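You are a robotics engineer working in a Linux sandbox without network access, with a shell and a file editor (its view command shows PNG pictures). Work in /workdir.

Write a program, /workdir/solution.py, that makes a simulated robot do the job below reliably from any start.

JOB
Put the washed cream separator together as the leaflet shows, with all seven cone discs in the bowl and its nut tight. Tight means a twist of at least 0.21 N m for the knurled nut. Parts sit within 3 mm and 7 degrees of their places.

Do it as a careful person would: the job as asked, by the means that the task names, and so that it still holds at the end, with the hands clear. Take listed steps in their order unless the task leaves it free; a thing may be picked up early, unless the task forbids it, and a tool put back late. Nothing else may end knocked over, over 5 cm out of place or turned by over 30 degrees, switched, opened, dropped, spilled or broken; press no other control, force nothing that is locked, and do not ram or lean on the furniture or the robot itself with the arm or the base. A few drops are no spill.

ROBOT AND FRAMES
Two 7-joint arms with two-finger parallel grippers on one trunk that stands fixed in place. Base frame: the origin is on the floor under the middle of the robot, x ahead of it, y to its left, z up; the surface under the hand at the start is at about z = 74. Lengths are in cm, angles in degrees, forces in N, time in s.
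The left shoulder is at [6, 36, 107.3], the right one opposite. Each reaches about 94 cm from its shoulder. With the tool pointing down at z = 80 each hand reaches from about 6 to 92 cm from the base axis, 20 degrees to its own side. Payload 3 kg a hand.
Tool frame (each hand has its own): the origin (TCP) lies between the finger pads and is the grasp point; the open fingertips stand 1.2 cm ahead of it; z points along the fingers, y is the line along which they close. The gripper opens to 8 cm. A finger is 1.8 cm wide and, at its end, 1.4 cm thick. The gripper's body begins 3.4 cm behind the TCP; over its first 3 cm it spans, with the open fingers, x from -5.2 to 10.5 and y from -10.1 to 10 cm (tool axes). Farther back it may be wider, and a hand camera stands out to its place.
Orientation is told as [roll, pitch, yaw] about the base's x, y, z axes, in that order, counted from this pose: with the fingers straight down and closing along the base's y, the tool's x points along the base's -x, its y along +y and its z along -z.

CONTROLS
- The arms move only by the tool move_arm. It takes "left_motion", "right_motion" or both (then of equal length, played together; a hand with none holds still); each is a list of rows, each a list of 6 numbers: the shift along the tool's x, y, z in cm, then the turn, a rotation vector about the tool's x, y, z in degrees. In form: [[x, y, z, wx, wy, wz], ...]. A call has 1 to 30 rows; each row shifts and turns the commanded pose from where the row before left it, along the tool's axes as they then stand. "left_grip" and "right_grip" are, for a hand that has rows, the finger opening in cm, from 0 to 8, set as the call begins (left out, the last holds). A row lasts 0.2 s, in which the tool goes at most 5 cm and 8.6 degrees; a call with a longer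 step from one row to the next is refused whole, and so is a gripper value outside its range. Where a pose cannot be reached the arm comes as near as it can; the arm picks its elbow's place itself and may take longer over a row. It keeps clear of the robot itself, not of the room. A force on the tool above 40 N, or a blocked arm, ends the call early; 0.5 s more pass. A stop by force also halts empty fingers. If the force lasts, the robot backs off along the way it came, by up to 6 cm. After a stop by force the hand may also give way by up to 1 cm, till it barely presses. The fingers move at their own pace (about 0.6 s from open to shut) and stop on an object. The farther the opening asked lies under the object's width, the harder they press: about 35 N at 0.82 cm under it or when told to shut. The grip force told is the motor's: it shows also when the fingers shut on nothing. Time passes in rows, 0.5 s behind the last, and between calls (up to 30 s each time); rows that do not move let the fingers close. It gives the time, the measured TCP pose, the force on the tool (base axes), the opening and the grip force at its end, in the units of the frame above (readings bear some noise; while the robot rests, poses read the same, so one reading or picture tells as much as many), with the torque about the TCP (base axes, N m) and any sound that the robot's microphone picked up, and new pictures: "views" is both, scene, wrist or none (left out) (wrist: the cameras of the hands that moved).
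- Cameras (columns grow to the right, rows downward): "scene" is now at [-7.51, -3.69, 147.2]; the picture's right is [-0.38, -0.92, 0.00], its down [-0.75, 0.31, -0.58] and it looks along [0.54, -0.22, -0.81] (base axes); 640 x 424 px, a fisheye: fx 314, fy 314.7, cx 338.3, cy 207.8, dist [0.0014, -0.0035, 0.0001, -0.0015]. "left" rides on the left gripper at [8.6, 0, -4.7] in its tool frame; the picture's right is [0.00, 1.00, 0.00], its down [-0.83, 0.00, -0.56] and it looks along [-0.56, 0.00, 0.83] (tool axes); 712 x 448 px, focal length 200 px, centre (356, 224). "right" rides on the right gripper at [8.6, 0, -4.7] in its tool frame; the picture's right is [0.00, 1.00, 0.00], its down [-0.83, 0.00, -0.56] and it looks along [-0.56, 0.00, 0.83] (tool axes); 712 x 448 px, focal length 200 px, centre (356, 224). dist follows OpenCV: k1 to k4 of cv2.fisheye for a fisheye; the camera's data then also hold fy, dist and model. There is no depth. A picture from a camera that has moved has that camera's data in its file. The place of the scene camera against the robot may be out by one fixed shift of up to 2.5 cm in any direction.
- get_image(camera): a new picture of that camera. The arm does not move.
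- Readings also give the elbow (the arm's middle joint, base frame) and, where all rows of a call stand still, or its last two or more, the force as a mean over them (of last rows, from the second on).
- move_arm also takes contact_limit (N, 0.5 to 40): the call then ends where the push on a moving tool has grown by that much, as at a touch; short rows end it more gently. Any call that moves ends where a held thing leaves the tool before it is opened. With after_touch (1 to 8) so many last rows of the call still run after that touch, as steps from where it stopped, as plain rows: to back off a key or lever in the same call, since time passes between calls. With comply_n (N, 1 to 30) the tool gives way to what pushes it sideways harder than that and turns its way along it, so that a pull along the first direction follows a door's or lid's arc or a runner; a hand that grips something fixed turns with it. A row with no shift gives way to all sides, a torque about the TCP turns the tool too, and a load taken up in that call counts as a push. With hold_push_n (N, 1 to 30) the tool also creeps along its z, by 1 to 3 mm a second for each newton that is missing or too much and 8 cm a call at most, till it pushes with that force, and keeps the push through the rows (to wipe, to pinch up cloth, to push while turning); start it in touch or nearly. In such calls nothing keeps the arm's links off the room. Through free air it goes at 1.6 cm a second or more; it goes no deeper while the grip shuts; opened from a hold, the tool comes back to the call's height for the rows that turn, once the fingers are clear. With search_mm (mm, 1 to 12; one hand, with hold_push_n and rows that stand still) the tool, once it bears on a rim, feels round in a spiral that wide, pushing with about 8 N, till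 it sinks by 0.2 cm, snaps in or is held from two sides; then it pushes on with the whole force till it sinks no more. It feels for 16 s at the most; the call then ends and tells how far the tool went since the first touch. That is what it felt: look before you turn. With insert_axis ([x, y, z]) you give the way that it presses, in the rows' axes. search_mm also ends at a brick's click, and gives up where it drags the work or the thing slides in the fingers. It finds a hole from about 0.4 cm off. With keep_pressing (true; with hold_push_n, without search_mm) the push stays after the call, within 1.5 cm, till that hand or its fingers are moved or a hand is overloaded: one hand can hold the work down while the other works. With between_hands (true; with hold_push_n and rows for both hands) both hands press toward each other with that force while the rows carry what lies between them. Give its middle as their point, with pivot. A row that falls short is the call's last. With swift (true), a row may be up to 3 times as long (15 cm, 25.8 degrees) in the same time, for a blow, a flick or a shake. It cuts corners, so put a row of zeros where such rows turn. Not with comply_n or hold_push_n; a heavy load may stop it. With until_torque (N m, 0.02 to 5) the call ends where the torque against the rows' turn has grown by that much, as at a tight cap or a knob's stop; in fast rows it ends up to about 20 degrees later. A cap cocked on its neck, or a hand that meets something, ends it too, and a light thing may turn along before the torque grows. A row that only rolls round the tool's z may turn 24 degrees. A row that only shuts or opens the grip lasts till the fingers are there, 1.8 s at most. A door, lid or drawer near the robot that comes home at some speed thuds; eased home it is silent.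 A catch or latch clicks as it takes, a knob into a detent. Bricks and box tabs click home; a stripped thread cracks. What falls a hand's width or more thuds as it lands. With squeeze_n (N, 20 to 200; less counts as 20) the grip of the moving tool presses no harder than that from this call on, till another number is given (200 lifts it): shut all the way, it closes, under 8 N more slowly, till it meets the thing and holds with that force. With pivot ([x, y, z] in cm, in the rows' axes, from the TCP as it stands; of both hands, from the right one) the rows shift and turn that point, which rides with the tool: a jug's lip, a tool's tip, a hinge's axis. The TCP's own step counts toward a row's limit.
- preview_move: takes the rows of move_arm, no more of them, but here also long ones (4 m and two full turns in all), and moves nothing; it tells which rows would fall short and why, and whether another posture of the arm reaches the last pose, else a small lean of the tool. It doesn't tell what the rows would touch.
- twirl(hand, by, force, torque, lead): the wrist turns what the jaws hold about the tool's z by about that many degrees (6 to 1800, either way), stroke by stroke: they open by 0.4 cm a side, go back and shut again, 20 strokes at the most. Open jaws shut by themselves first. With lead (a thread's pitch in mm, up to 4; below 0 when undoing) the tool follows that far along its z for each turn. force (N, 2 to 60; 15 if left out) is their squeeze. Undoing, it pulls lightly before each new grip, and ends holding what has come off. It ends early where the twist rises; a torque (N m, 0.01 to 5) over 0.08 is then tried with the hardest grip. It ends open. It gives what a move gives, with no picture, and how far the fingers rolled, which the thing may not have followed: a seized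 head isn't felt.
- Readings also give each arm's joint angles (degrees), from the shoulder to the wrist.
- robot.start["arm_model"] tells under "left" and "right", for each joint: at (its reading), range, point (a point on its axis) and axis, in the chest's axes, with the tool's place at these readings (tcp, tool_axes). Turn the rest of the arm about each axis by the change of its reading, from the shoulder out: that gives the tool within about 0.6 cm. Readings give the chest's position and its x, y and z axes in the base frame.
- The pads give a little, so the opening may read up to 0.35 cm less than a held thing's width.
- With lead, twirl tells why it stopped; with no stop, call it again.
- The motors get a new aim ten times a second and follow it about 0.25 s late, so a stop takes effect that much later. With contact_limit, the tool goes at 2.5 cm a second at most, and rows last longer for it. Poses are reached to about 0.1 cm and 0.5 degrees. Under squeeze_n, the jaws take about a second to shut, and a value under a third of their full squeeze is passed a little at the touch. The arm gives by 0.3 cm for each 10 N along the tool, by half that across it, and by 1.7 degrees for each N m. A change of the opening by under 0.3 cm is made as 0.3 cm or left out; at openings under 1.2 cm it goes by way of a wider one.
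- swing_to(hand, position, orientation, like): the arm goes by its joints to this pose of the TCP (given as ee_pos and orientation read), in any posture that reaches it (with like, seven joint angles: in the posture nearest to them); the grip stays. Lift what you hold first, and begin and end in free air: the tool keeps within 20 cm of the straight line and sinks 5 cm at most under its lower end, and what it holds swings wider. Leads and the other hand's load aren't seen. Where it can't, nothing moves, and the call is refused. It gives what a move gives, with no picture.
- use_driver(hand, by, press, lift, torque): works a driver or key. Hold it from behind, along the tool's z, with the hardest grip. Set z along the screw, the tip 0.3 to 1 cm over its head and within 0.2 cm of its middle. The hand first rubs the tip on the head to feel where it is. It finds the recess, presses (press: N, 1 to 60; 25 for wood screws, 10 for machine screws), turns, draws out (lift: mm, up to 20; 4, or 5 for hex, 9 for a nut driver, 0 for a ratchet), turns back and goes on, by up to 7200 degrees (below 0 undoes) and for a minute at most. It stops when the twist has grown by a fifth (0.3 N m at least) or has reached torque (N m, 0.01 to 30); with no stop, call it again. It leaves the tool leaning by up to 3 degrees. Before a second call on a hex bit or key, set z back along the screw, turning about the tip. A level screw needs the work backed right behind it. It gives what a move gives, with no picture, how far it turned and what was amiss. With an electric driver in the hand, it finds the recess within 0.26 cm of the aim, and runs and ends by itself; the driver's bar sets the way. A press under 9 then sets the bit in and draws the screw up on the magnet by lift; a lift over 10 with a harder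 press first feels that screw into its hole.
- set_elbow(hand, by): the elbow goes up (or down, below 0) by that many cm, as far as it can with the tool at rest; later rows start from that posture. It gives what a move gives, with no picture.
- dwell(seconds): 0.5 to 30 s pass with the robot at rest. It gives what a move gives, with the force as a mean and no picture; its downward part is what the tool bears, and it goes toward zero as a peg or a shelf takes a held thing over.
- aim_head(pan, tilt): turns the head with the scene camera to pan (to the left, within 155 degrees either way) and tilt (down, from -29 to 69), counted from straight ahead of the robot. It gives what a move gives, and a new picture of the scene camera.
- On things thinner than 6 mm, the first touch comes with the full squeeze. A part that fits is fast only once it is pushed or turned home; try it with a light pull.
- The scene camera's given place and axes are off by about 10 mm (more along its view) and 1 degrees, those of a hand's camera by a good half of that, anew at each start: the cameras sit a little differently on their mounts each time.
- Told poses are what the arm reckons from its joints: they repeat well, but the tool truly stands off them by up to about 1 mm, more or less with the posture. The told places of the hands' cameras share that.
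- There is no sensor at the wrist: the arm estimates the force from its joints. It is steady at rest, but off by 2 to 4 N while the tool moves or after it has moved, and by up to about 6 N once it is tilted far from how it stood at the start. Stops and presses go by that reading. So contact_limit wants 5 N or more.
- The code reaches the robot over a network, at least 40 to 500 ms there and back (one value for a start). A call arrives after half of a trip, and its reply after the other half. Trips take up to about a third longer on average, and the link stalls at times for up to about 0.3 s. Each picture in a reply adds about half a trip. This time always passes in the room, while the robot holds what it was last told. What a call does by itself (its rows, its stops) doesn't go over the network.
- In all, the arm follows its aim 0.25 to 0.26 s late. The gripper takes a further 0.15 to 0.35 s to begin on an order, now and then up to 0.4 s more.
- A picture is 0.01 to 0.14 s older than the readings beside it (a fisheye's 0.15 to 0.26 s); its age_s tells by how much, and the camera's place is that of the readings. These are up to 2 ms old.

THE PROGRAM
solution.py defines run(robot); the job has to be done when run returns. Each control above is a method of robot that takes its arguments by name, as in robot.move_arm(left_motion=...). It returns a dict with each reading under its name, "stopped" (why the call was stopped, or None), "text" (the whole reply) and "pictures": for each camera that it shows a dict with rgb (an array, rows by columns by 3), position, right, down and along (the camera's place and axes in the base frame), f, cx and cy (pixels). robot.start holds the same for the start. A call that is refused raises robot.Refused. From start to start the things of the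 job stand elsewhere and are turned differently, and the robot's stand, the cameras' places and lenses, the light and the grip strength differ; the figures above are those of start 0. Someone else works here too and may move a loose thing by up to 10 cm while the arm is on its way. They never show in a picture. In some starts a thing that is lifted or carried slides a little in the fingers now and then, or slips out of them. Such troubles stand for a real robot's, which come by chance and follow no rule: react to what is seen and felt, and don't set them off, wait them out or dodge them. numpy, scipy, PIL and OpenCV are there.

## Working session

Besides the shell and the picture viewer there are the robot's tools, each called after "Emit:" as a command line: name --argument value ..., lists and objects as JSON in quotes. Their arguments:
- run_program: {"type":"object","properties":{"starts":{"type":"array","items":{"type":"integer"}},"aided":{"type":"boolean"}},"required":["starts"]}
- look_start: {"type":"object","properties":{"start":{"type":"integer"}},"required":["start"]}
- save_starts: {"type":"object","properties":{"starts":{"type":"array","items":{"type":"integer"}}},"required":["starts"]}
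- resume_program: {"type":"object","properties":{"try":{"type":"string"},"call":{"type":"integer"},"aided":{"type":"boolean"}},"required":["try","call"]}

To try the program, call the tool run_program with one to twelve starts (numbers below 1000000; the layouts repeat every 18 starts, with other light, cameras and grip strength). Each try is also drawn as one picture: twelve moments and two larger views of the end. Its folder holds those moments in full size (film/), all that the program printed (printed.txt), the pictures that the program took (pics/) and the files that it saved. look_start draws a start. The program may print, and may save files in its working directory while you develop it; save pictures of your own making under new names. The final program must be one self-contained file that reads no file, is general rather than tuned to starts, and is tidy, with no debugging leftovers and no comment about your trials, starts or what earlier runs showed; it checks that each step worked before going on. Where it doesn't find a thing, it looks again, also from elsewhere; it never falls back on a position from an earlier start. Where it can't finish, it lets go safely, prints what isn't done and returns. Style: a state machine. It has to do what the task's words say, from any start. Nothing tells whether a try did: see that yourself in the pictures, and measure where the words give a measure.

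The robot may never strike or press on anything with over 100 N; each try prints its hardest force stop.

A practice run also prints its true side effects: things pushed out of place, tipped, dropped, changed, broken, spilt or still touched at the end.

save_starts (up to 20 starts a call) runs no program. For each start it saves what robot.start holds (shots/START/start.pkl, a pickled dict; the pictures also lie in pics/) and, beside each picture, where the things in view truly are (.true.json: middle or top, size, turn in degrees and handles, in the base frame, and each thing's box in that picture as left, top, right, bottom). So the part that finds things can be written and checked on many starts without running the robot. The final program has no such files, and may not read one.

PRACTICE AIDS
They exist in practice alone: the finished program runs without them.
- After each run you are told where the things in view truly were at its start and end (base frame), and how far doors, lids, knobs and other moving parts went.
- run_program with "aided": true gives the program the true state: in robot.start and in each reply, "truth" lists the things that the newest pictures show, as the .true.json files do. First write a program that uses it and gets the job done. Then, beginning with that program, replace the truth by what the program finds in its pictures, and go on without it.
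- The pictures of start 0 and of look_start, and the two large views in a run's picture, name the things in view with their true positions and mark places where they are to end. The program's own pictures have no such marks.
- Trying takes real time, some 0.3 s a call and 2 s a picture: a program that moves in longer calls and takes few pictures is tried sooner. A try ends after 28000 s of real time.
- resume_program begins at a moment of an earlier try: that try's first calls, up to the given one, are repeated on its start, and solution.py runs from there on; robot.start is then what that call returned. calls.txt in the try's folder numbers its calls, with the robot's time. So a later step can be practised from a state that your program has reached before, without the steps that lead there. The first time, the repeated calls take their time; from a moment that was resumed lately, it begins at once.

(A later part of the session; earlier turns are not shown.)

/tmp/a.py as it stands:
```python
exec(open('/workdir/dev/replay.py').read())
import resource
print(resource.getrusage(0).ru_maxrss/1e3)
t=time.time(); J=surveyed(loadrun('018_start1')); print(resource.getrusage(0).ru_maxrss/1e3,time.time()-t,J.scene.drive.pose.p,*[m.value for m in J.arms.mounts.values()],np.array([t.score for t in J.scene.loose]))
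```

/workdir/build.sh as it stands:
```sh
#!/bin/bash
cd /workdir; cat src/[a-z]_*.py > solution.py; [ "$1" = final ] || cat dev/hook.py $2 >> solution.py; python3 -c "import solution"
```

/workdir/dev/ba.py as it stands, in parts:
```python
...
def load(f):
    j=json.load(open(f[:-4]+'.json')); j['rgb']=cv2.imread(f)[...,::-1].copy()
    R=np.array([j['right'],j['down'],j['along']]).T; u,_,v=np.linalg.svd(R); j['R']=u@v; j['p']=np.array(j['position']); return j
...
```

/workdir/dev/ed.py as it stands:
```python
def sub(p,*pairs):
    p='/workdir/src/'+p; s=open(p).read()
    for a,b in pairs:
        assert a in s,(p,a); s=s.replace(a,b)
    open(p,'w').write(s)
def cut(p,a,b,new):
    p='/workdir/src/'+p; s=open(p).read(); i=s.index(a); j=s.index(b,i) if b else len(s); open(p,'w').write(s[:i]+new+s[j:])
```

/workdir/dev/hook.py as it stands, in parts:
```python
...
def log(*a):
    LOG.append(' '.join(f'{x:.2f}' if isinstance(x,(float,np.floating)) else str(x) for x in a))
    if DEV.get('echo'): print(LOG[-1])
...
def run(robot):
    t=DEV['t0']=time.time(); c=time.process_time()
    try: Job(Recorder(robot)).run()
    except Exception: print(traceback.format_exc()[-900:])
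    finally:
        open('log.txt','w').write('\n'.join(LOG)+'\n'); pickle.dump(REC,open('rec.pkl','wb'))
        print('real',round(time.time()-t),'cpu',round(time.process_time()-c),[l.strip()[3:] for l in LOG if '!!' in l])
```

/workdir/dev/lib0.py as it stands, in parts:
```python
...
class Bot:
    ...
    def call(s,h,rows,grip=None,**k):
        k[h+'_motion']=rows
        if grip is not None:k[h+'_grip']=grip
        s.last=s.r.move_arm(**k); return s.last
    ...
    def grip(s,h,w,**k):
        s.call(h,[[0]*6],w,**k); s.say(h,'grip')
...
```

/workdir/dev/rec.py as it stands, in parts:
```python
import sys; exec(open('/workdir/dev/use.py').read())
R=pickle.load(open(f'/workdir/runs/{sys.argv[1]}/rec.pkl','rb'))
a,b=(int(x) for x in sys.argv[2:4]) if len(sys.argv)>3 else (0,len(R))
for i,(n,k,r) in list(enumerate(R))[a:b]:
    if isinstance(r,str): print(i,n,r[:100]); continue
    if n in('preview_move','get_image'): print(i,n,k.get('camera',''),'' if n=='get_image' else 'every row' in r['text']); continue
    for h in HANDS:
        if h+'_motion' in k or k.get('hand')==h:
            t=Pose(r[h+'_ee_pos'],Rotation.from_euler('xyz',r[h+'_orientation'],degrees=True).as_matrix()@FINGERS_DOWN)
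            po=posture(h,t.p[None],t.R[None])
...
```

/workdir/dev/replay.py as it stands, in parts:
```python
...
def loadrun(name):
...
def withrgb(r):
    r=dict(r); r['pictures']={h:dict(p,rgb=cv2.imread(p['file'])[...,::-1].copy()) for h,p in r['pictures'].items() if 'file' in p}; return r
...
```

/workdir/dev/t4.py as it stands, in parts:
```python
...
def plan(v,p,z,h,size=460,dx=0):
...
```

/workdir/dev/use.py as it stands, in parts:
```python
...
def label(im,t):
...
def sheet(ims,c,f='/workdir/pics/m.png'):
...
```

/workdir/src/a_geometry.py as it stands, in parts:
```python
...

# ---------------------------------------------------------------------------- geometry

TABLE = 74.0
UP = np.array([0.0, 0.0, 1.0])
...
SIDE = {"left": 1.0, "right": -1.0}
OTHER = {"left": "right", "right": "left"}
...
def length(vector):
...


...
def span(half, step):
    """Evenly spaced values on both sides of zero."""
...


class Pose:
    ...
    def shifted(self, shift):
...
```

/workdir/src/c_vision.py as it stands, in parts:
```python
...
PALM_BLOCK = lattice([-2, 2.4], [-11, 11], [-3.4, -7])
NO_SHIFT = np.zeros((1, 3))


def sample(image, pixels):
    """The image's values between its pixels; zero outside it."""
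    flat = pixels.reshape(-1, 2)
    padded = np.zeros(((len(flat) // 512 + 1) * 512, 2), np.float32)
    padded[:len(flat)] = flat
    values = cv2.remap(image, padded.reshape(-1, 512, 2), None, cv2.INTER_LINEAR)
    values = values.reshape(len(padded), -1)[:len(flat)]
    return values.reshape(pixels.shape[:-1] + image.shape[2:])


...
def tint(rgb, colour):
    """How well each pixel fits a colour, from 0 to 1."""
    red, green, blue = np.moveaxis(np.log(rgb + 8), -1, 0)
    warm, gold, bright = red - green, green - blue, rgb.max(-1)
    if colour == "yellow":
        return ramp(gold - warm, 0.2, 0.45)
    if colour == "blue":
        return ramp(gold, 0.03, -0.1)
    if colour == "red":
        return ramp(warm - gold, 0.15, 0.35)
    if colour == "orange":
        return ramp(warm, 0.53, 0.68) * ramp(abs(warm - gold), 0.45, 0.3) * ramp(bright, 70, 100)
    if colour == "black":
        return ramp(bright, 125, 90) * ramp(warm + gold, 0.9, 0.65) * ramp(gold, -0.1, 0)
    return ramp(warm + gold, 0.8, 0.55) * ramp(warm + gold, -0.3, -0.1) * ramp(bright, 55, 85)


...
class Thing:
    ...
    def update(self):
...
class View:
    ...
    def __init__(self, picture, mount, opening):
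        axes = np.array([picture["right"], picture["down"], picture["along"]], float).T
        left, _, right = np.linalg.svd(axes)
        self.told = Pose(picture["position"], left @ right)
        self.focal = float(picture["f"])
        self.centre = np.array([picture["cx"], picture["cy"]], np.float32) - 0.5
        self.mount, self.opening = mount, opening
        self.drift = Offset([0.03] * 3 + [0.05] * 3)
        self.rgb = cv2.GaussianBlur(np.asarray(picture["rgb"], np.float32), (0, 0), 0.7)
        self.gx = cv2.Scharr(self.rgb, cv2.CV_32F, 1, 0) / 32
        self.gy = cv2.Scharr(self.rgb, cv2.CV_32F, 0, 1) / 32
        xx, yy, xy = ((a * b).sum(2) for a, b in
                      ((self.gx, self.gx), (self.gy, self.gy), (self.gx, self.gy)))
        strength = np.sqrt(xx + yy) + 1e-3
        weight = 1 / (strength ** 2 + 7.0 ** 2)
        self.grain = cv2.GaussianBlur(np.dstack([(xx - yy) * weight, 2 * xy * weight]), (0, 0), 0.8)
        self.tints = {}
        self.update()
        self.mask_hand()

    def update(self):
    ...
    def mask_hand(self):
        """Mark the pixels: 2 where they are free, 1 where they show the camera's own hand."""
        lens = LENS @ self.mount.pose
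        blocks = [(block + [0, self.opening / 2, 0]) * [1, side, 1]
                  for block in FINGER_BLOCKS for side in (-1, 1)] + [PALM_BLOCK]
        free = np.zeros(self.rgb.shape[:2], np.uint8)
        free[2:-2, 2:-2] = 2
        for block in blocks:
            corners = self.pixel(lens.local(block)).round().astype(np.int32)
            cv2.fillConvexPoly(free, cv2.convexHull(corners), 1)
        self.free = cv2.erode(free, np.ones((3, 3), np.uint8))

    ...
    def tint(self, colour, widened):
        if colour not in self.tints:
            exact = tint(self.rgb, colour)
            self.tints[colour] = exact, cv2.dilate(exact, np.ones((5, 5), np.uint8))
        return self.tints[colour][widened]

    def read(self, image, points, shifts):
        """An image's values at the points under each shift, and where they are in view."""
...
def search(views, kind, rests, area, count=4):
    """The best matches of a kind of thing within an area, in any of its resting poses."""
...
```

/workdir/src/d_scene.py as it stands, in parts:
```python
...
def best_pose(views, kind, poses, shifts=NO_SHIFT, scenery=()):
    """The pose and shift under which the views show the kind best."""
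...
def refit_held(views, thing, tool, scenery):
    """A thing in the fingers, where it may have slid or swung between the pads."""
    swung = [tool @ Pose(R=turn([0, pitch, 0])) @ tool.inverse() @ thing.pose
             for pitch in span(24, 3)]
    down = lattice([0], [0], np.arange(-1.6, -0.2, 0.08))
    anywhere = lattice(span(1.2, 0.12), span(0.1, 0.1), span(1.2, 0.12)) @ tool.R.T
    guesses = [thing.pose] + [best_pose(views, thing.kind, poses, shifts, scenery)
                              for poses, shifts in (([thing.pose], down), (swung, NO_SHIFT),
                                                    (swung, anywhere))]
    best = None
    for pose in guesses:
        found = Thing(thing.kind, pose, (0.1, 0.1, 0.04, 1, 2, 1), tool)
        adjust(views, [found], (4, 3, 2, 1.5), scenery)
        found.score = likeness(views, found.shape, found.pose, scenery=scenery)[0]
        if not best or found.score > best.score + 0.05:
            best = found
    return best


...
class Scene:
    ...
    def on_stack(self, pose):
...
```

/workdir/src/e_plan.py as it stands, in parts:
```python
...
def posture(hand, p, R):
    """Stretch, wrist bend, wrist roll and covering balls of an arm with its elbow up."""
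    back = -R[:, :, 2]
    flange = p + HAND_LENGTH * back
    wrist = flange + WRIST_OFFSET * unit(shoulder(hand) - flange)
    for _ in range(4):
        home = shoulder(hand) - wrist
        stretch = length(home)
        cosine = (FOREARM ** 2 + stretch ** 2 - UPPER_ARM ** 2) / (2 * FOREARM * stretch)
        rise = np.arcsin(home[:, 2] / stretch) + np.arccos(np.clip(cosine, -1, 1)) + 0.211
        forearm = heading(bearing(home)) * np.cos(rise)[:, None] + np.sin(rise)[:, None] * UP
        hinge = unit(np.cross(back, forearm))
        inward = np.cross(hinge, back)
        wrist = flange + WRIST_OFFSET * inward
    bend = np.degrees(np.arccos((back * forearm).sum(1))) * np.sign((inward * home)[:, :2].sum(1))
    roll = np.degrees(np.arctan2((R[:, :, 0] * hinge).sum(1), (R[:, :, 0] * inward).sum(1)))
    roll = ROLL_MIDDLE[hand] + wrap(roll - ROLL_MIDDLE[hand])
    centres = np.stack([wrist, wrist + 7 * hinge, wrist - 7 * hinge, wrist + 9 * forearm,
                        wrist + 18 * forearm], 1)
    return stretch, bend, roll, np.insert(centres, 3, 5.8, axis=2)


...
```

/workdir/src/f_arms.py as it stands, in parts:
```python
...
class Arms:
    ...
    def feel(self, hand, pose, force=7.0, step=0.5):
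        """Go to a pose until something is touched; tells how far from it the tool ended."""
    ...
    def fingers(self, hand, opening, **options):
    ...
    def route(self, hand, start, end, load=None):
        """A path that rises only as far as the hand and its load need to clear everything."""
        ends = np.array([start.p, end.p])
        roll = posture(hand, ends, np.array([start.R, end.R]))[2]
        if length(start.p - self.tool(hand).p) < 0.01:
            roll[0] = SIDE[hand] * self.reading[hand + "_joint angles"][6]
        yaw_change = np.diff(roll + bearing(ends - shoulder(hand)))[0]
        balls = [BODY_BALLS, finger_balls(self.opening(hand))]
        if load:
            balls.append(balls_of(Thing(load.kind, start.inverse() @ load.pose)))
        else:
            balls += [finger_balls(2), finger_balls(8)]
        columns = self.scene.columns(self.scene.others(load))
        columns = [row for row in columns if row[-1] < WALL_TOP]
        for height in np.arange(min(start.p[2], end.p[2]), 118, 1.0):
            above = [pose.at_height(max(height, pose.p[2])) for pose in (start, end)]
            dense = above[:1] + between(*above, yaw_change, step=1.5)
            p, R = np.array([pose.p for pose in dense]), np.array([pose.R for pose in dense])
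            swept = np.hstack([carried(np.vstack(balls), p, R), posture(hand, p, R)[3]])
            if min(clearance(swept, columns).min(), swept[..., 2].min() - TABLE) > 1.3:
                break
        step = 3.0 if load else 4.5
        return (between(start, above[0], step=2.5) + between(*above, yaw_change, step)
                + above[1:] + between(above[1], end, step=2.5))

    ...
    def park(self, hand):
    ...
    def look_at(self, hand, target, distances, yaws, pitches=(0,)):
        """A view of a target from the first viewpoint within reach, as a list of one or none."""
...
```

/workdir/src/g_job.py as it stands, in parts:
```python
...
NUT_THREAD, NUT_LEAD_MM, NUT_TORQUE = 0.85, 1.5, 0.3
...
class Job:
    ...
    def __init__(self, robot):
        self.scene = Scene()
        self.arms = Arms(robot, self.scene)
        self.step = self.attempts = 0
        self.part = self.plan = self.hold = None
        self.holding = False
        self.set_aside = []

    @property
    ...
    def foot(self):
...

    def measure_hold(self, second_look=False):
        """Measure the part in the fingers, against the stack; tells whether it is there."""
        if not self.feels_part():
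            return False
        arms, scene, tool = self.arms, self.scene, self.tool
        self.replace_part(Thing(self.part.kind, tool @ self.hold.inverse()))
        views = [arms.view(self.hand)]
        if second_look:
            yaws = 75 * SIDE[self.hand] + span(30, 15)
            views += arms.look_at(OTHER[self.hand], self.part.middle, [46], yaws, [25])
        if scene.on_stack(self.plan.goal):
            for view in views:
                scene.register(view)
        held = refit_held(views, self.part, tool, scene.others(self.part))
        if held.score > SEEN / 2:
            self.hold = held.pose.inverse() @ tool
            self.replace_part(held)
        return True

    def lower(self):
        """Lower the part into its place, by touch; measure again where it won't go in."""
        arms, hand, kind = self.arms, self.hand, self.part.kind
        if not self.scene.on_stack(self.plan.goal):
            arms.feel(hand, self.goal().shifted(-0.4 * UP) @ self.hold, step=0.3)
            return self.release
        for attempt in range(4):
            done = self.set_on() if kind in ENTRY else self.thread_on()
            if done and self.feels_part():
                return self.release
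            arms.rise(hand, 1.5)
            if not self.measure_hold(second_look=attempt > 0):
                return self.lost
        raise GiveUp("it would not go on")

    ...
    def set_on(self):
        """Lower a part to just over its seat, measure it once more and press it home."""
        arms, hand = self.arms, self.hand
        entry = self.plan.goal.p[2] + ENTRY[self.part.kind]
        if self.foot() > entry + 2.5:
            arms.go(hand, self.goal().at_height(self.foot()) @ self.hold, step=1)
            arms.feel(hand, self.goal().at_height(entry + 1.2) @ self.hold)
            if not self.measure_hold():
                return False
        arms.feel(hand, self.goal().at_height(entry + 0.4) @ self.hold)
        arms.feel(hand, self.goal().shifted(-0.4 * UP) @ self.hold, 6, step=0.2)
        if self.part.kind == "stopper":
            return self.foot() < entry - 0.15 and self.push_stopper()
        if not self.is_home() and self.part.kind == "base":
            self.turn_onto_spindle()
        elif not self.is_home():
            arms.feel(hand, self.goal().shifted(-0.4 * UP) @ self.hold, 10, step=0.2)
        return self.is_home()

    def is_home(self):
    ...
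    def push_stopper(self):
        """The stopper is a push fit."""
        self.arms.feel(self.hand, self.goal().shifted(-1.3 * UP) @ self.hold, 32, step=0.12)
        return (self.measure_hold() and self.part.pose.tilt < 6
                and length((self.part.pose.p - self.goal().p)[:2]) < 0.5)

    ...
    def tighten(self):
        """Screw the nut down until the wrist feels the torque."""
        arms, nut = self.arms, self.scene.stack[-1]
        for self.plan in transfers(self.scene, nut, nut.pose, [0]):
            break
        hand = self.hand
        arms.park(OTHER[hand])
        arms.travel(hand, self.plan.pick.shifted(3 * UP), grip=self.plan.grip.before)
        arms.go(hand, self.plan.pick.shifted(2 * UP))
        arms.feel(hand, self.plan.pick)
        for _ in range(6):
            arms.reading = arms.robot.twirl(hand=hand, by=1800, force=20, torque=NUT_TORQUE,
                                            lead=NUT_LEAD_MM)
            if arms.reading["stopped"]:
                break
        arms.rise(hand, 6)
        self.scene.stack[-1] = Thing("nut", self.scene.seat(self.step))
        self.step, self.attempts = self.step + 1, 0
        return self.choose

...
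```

```bash
cd /workdir && cat > dev/odd.py <<'EOF'
# print only the unusual lines of the logs
import sys,re,glob,numpy as np
for f in sorted(sum((glob.glob(f'/workdir/runs/{a}/log.txt') for a in sys.argv[1:]),[])):
    print('==',f.split('/')[-2]); step=None; touches=0
    def out(l):
        global step
        if step: print(re.sub(r' t \d+ real \d+','',step)); step=None
        if l: print(l)
    for l in open(f):
        l=re.sub(r' +',' ',l.rstrip()).replace('stopped in row','row').replace('move_arm ','').replace('[ ','[').replace(' ]',']')[:170]
        V=[np.array(x.split(),float) for x in re.findall(r'\[([-\d. ]+)\]',l)]
        if l.startswith('STEP'):
            step=l; touches=0; kind=l.split()[2]
            if 'try 1' not in l or 'ASIDE' in l or float(re.search(r'cost ([\d.]+)',l)[1])>12: out('')
        elif 'refit' in l:
            s=float(re.search(r'score ([\d.]+)',l)[1])
            if s<.38 or abs(V[0]).max()>.3 or abs(V[1]).max()>3 or (len(V)>2 and abs(V[2]).max()>.25): out(l)
        elif 'TOUCH' in l:
            touches+=1
            if touches>1+(kind in('base','stopper')): out(l)
        elif 'twirl' in l:
            if 'None' not in l: print(l.replace('the twist at the wrist rose to the torque asked for','TIGHT'))
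        elif 'foot' in l:
            if kind not in('ring','disc','neck','nut') and abs(float(l.split()[1]))>.22: out(l)
        elif not l.startswith('survey'): out(l)
EOF
python3 dev/odd.py '018_*'; grep STEP runs/018_start1/log.txt | awk '{printf "%s %s/%s; ",$3,$8,$10}'
```

```text
== 018_start1
STEP 6 disc try 1 #117 right across [52.95 24.8 76.11] 67/8 90/8 cost 3.69
 preview right hand would fall short: row 17 (row 17: the arm would meet the other arm; short by 2.1 cm and 0.0 degrees; another posture of the arm reaches the last pose)
STEP 11 nut try 1 #186 left across [48.04 38.72 74.02] 68/16 -38/16 cost 4.85
 #192 refit_held nut score 0.37 d [-0.08 -0.04 -0.02] rot [-0. -0.5 -0.]
 #203 twirl [56.03 -1.96 89.33] w 4.13 TIGHT {'fingers rolled': 184.0, 'strokes': 4}
STEP 12 milk try 1 #207 right channel [64.57 -19.01 74.02] 41/8 -45/8 cost 5.48
 #216 refit_held milk score 0.43 d [-0.87 0.07 -0.11] rot [0.1 -5.5 -0.5] err [0.63 -0.65 -0.51] truetilt 2
 #219 [50.39 3.7 84.86] w 1.80 row 5 (right hand): TOUCH
 #221 refit_held milk score 0.41 d [-0.06 0.02 0.58] rot [-0.2 4.1 -0.5] err [0.61 -0.55 -1.14] truetilt 6
 #223 [50.25 3.77 84.77] w 1.80 row 6 (right hand): TOUCH
== 018_start11
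STEP 0 milk try 1 #32 right wall [83.22 -7.49 74.08] -50/0 45/0 cost 8.99 ASIDE [52.01 -11.06 73.94]
STEP 9 neck try 1 #185 right across [51.25 21.46 76.06] 53/0 30/0 cost 1.21
 #190 [51.38 21.4 85.52] w 1.60 row 5 (right hand): the held thing left the tool
 !! carry -> lost #191 w 1.60
 !! lost -> find #192 w 8.00
 !! find -> choose #199 w 8.00
STEP 9 neck try 2 #200 right across [51.26 21.42 76.1] 52/0 30/0 cost 0.80
 #246 twirl [65.85 2.87 89.95] w 4.10 TIGHT {'fingers rolled': 745.0, 'strokes': 7}
== 018_start13
STEP 0 milk try 1 #32 right wall [58. -28.84 74.01] -54/0 45/0 cost 7.05 ASIDE [62.99 -34.96 73.98]
 #212 twirl [51.01 -17.01 89.44] w 4.19 TIGHT {'fingers rolled': 184.0, 'strokes': 4}
STEP 16 vat try 1 #277 right wall [61.53 -63.47 74.] -15/0 15/0 cost 0.02
 #283 refit_held vat score 0.54 d [-0.36 -0.06 0.12] rot [0.4 -0. 0.] err [0.02 0.1 -0.07] truetilt 1
STEP 17 stopper try 1 #290 right across [59.26 12.78 75.08] 45/0 22/0 cost 0.00
 #291 refit stopper score 0.61 d [-0.42 0.16 -0.] rot [0. 0. -0.]
== 018_start8
STEP 0 hood try 1 #33 left across [87.47 1.6 74.02] -22/33 -135/33 cost 21.91 ASIDE [59. 6.01 73.98]
STEP 0 milk try 1 #45 right wall [76.13 -19.1 74.04] -10/0 30/0 cost 4.49 ASIDE [72.96 -24.01 73.99]
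STEP 1 ring try 1 #92 left inside [77.34 22.71 75.9] 30/8 -30/8 cost 1.64
 #103 refit_seated ring score 0.01 d [0. -0. -0.14] rot [-0.2 0.2 0.] err [-0.11 -0.01 -6.11] truetilt 0
 #106 refit_seated ring score 0.28 d [0.01 -0. -0.08] rot [0.2 -0.5 -0.] err [-0.01 -0.01 -0.05] truetilt 0
STEP 6 disc try 1 #163 left across [54.27 22.5 76.09] -45/8 -158/8 cost 4.15
 #169 refit_held disc score 0.64 d [0.03 -0.08 0.12] rot [0. -5.1 0.] err [-0.05 0. -0.01] truetilt 5
 #246 twirl [70.96 -1.92 89.3] w 4.15 TIGHT {'fingers rolled': 282.0, 'strokes': 4}
STEP 13 cream try 1 #265 right wall [57.78 -14.08 73.97] 66/1 7/0 cost 0.46
 #276 [71.7 -6.76 89.41] w 0.23 row 8 (right hand): TOUCH
STEP 16 vat try 1 #310 right wall [93.84 -36.27 74.1] 45/24 7/24 cost 12.53
STEP 17 stopper try 1 #324 left across [79.18 29.23 75.09] -7/8 -30/8 cost 2.34
 #346 [71.41 -2.22 100.71] w 1.65 row 5 (left hand): TOUCH
base 156/979; ring 186/1016; disc 218/1067; disc 248/1105; disc 273/1139; disc 299/1174; disc 323/1210; disc 353/1248; disc 378/1283; neck 408/1320; hood 437/1366; nut 464/1429; milk 671/2299; cream 712/2452; chamber 743/2496; float 769/2528; vat 802/2565; stopper 832/2608; 
```

```bash
cd /workdir && grep -h twirl runs/018_start{11,1}/log.txt | cut -c1-150; tail -16 runs/018_start8/log.txt | cut -c1-140; python3 dev/rec.py 018_start8 96 106;  python3 dev/rec.py 018_start11 189 192
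cat > dev/crop.py <<'EOF'
# crop.py run:call[,call..] ... : middle parts of hand pictures
exec(open('/workdir/dev/replay.py').read()); ims=[]; wide='-w' in sys.argv
for a in sys.argv[1:]:
    if a[0]=='-': continue
    n,cs=a.split(':'); R=loadrun(n)
    for i in map(int,cs.split(',')):
        while isinstance(R[i][2],str) or not R[i][2]['pictures']: i-=1
        for h,p in withrgb(R[i][2])['pictures'].items():
            im=p['rgb'][::-1,::-1]; ims.append(label((im if wide else im[20:320,206:506]).copy(),f'{n[4:]} {i}'))
sheet(ims,min(len(ims),2 if wide else 5))
EOF
python3 dev/crop.py 018_start8:98,103,106,346 018_start1:213,216,221,192 018_start11:186,192 || rm pics/m.png
```

```text
  #244 twirl [65.97  2.87 89.99] w 4.21 None {'fingers rolled': 1120.0, 'strokes': 7}
  #245 twirl [65.96  2.9  89.82] w 4.13 None {'fingers rolled': 890.0, 'strokes': 6}
  #246 twirl [65.85  2.87 89.95] w 4.10 the twist at the wrist rose to the torque asked for {'fingers rolled': 745.0, 'strokes': 7}
  #201 twirl [55.94 -1.88 89.71] w 4.23 None {'fingers rolled': 1120.0, 'strokes': 7}
  #202 twirl [56.01 -1.95 89.42] w 4.23 None {'fingers rolled': 900.0, 'strokes': 6}
  #203 twirl [56.03 -1.96 89.33] w 4.13 the twist at the wrist rose to the torque asked for {'fingers rolled': 184.0, 'strokes': 4}
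  #308 refit_seated float score 0.60 d [-0.01 -0.02 -0.1 ] rot [ 1. -1.  0.] err [ 0.04  0.08 -0.11] truetilt 0
STEP 16 vat try 1 #310 t 941 real 2686 right wall [ 93.84 -36.27  74.1 ] 45/24 7/24 cost 12.53 
  #311 refit vat score 0.66 d [-0.03  0.08 -0.03] rot [ 0.1 -0.   0.5] err [-0.1   0.02  0.07] truetilt 0
  #316 refit_held vat score 0.54 d [-0.21 -0.02  0.29] rot [-0.6  0.3  0.4] err [-0.06 -0.06 -0.01] truetilt 1
  #318 move_arm [70.04  4.67 96.9 ] w 0.26 stopped in row 8 (right hand): TOUCH 
  foot -0.02 xy [ 0.06 -0.03]
  #321 refit_seated vat score 0.51 d [ 0.02  0.   -0.02] rot [ 0.  -0.2 -0. ] err [-0.03  0.   -0.03] truetilt 0
STEP 17 stopper try 1 #324 t 974 real 2730 left across [79.18 29.23 75.09] -7/8 -30/8 cost 2.34 
  #325 refit stopper score 0.50 d [-0.15  0.27 -0.  ] rot [-0.  0.  0.] 
  #330 refit_held stopper score 0.56 d [ 0.06  0.01 -0.1 ] rot [ 0.7 -3.  -0.1] 
  #333 refit_held stopper score 0.50 d [-0.05 -0.01 -0.02] rot [ 0.2 -0.2 -0. ] 
  #335 move_arm [ 71.38  -2.06 100.71] w 1.65 stopped in row 6 (left hand): TOUCH 
  #337 refit_held stopper score 0.53 d [0.04 0.02 0.02] rot [-0.1 -0.2  0. ] 
  #339 move_arm [ 71.34  -2.14 100.71] w 1.65 stopped in row 5 (left hand): TOUCH 
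  #344 refit_held stopper score 0.45 d [-0.03 -0.03  0.  ] rot [ 0.1 -0.  -0. ] 
  #346 move_arm [ 71.41  -2.22 100.71] w 1.65 stopped in row 5 (left hand): TOUCH 
96 l t340 1 [77.34 22.58 77.24] 30/8 w 2.13 F [1. 1. 2.] {'squeeze_n': 200, 'left_grip': 2.6} 
97 l t344 17 [70.75 -2.02 91.97] -30/8 w 2.15 F [2. 0. 1.]  
98 get_image left 
99 l t346 1 [70.9  -2.03 91.16] -30/8 w 2.15 F [ 1. -1.  1.]  
100 l t350 11 [70.8  -1.97 86.13] -30/8 w 2.15 F [-1. -1.  2.] {'contact_limit': 7.0} 
101 l t352 1 [70.79 -1.97 86.16] -30/8 w 1.6 F [-1. -1.  2.] {'left_grip': 1.75} 
102 l t353 4 [70.8  -1.96 92.19] -30/8 w 1.6 F [ 0. -0. -2.]  
103 get_image left 
104 preview_move  True
105 l t358 11 [66.92 -3.53 95.88] 20/0 w 8.0 F [ 1. -1.  0.] {'left_grip': 8.0} 
189 r t519 1 [51.28 21.46 76.83] 53/0 w 5.3 F [-1. -1.  1.] {'squeeze_n': 25, 'right_grip': 0.0} 
190 r t522 17 [51.38 21.4  85.52] 52/1 w 1.6 F [-2.  1.  1.]  d pose is now the measured one
191 r t523 3 [51.36 21.42 89.55] 52/1 w 8.0 F [-1. -1.  0.] {'right_grip': 8.0} 
```

View /workdir/pics/m.png

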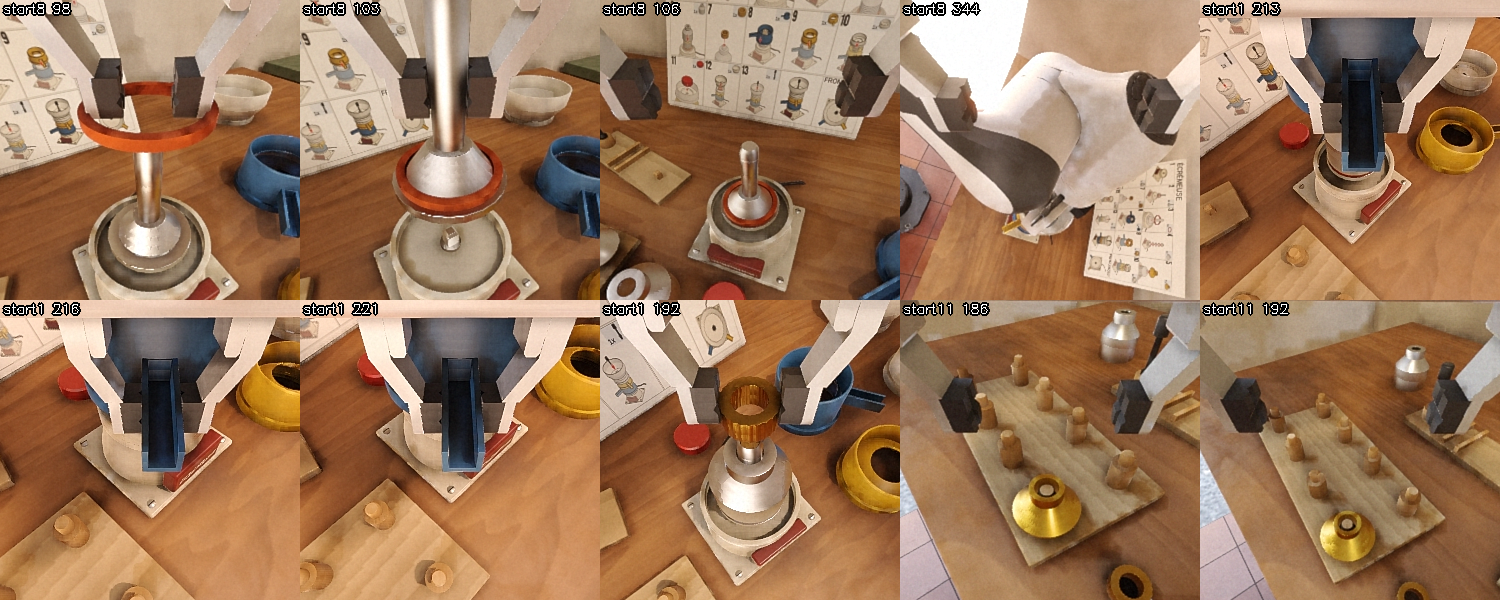

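```bash
cd /workdir && python3 - <<'EOF'
exec(open('dev/ed.py').read())
cut('c_vision.py','        self.rgb = cv2.GaussianBlur','        self.update()','''        rgb = cv2.GaussianBlur(np.asarray(picture["rgb"], np.float32), (0, 0), 0.7)
        gx, gy = cv2.Scharr(rgb, cv2.CV_32F, 1, 0) / 32, cv2.Scharr(rgb, cv2.CV_32F, 0, 1) / 32
        xx, yy, xy = ((a * b).sum(2) for a, b in ((gx, gx), (gy, gy), (gx, gy)))
        grain = np.dstack([xx - yy, 2 * xy]) / (xx + yy + 7 ** 2)[..., None]
        self.rgb, self.gx, self.gy = rgb.round().astype(np.uint8), pack(gx), pack(gy)
        self.grain = pack(cv2.GaussianBlur(grain, (0, 0), 0.8))
        self.tints = {}
''')
sub('c_vision.py',('''def sample(image, pixels):
    """The image's values between its pixels; zero outside it."""''','''def pack(image):
    """An image of small numbers in half the memory."""
    return (image * PACKING).round().astype(np.int16)


def sample(image, pixels):
    """A packed image's values between its pixels; zero outside it."""'''),
 ("[:len(flat)]\n    return values","[:len(flat)] / np.float32(PACKING)\n    return values"),
 ("NO_SHIFT = np.zeros((1, 3))\n","NO_SHIFT = np.zeros((1, 3))\nPACKING = 100\n"),
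 ("free[2:-2, 2:-2] = 2\n","free[2:-2, 2:-2] = 2 * PACKING\n"),("convexHull(corners), 1)","convexHull(corners), PACKING)"),
 ('''            exact = tint(self.rgb, colour)
            self.tints[colour] = exact, cv2.dilate(exact, np.ones((5, 5), np.uint8))''','''            exact = pack(tint(self.rgb, colour)).astype(np.uint8)
            self.tints = {colour: (exact, cv2.dilate(exact, np.ones((5, 5), np.uint8)))}'''),
 ('''    red, green, blue = np.moveaxis(np.log(rgb + 8), -1, 0)
    warm, gold, bright = red - green, green - blue, rgb.max(-1)
''','''    red, green, blue = cv2.split(rgb.astype(np.float32))
    warm, gold = np.log((red + 8) / (green + 8)), np.log((green + 8) / (blue + 8))
    bright = np.maximum(red, np.maximum(green, blue))
'''))
sub('f_arms.py',("np.arange(min(start.p[2], end.p[2]), 118, 1.0)","min(start.p[2], end.p[2]) + np.arange(40)"),
 ("swept[..., 2].min() - TABLE) > 1.3:","swept[..., 2].min() - TABLE) > 1.3 or height > 116:"))
sub('d_scene.py',('''    guesses = [thing.pose] + [best_pose(views, thing.kind, poses, shifts, scenery)
                              for poses, shifts in (([thing.pose], down), (swung, NO_SHIFT),
                                                    (swung, anywhere))]
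    best = None
    for pose in guesses:
''','''    best = None
    for poses, shifts, margin in (([thing.pose], NO_SHIFT, 0), ([thing.pose], down, 0.05),
                                  (swung, NO_SHIFT, 0.05), (swung, anywhere, 0.12)):
        pose = best_pose(views, thing.kind, poses, shifts, scenery)
'''),("best.score + 0.05","best.score + margin"))
sub('g_job.py',("measure_hold(self, second_look=False)","measure_hold(self)"),("second_look=attempt > 0",""),("for attempt in range(4):","for _ in range(4):"),
('''        if second_look:
            yaws = 75 * SIDE[self.hand] + span(30, 15)
            views += arms.look_at(OTHER[self.hand], self.part.middle, [46], yaws, [25])
''',''),
("self.foot() < entry - 0.15 and self.push","self.foot() < entry + 0.25 and self.push"),
("return (self.measure_hold() and self.part.pose.tilt < 6","return (self.is_home() and self.measure_hold() and self.part.pose.tilt < 6"),
('''        self.holding = False
        self.arms.park(OTHER[self.hand])
''','''        if self.plan.grip.style == "inside":
            self.arms.fingers(self.hand, 3.2 if self.scene.on_stack(self.plan.goal) else 1.3)
        self.holding = False
'''),
('''        arms.feel(hand, self.plan.pick)
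        for _ in range(6):
''','''        for call in range(6):
            arms.feel(hand, self.plan.pick.shifted(-min(NUT_THREAD, 0.2 + 0.4 * call) * UP))
'''))
sub('a_geometry.py',("\n# ---------------------------------------------------------------------------- geometry","\ncv2.setNumThreads(1)\n\n# ---------------------------------------------------------------------------- geometry"))
EOF
sed -i "s/print('real',round/import resource; print('MB',resource.getrusage(0).ru_maxrss\/\/1000,'real',round/" dev/hook.py
cat >> /tmp/a.py <<'EOF'
for n in (1,8,11,13):
    R=pickle.load(open(f'runs/018_start{n}/rec.pkl','rb')); T=json.load(open(f'shots/{n}/pics/000_scene.true.json'))['things']
    print(n,{(x['name'],tuple(x['centre'])) for _,_,r in R[:31] for x in r.get('truth',[]) if x['name'] in [t['name'] for t in T] and min(length(np.array(t['centre'])-x['centre']) for t in T if t['name']==x['name'])>.25})
r=[r for a,k,r in R if a=='twirl'][-1]; print([l[:200] for l in r['text'].split('\n') if 'truth' not in l and not l.startswith(('left','chest','head'))][:14])
EOF
OMP_NUM_THREADS=1 python3 /tmp/a.py
```

```text
87.084
289.52 23.61983346939087 [56.02 -2.02 73.99] [ 0.02 -0.37  0.18  0.36  0.06  0.03] [ 0.57 -0.34 -0.84  0.02 -0.32  0.48] [0.74 0.69 0.67 0.65 0.64 0.62 0.65 0.69 0.63 0.52 0.75 0.72 0.67 0.68 0.64 0.59 0.68 0.74]
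1 set()
8 set()
11 set()
13 set()
['t: 650.8', 'right_ee_pos: [36.01, -41.94, 108.12]', 'right_orientation: [-0.1, 0.6, -0.3]', 'right_ft_force: [-2.1, 1.4, 0.4]', 'right_mean force: [-2.07, 1.41, 0.37]', 'right_wrist_torque: [-0.33, -0.15, 0.0]', 'right_gripper_width: 6.57', 'right_gripper_force: 0.0', 'right_joint angles: [-5.7, -45.6, -4.8, 157.0, -3.8, 69.1, -7.4]', 'right_elbow: [-10.79, -35.01, 135.3]', 'fingers rolled: 184.0', 'strokes: 4', 'stopped: the twist at the wrist rose to the torque asked for']
```

```bash
cd /workdir && ./build.sh
```

```text
(no output)
```

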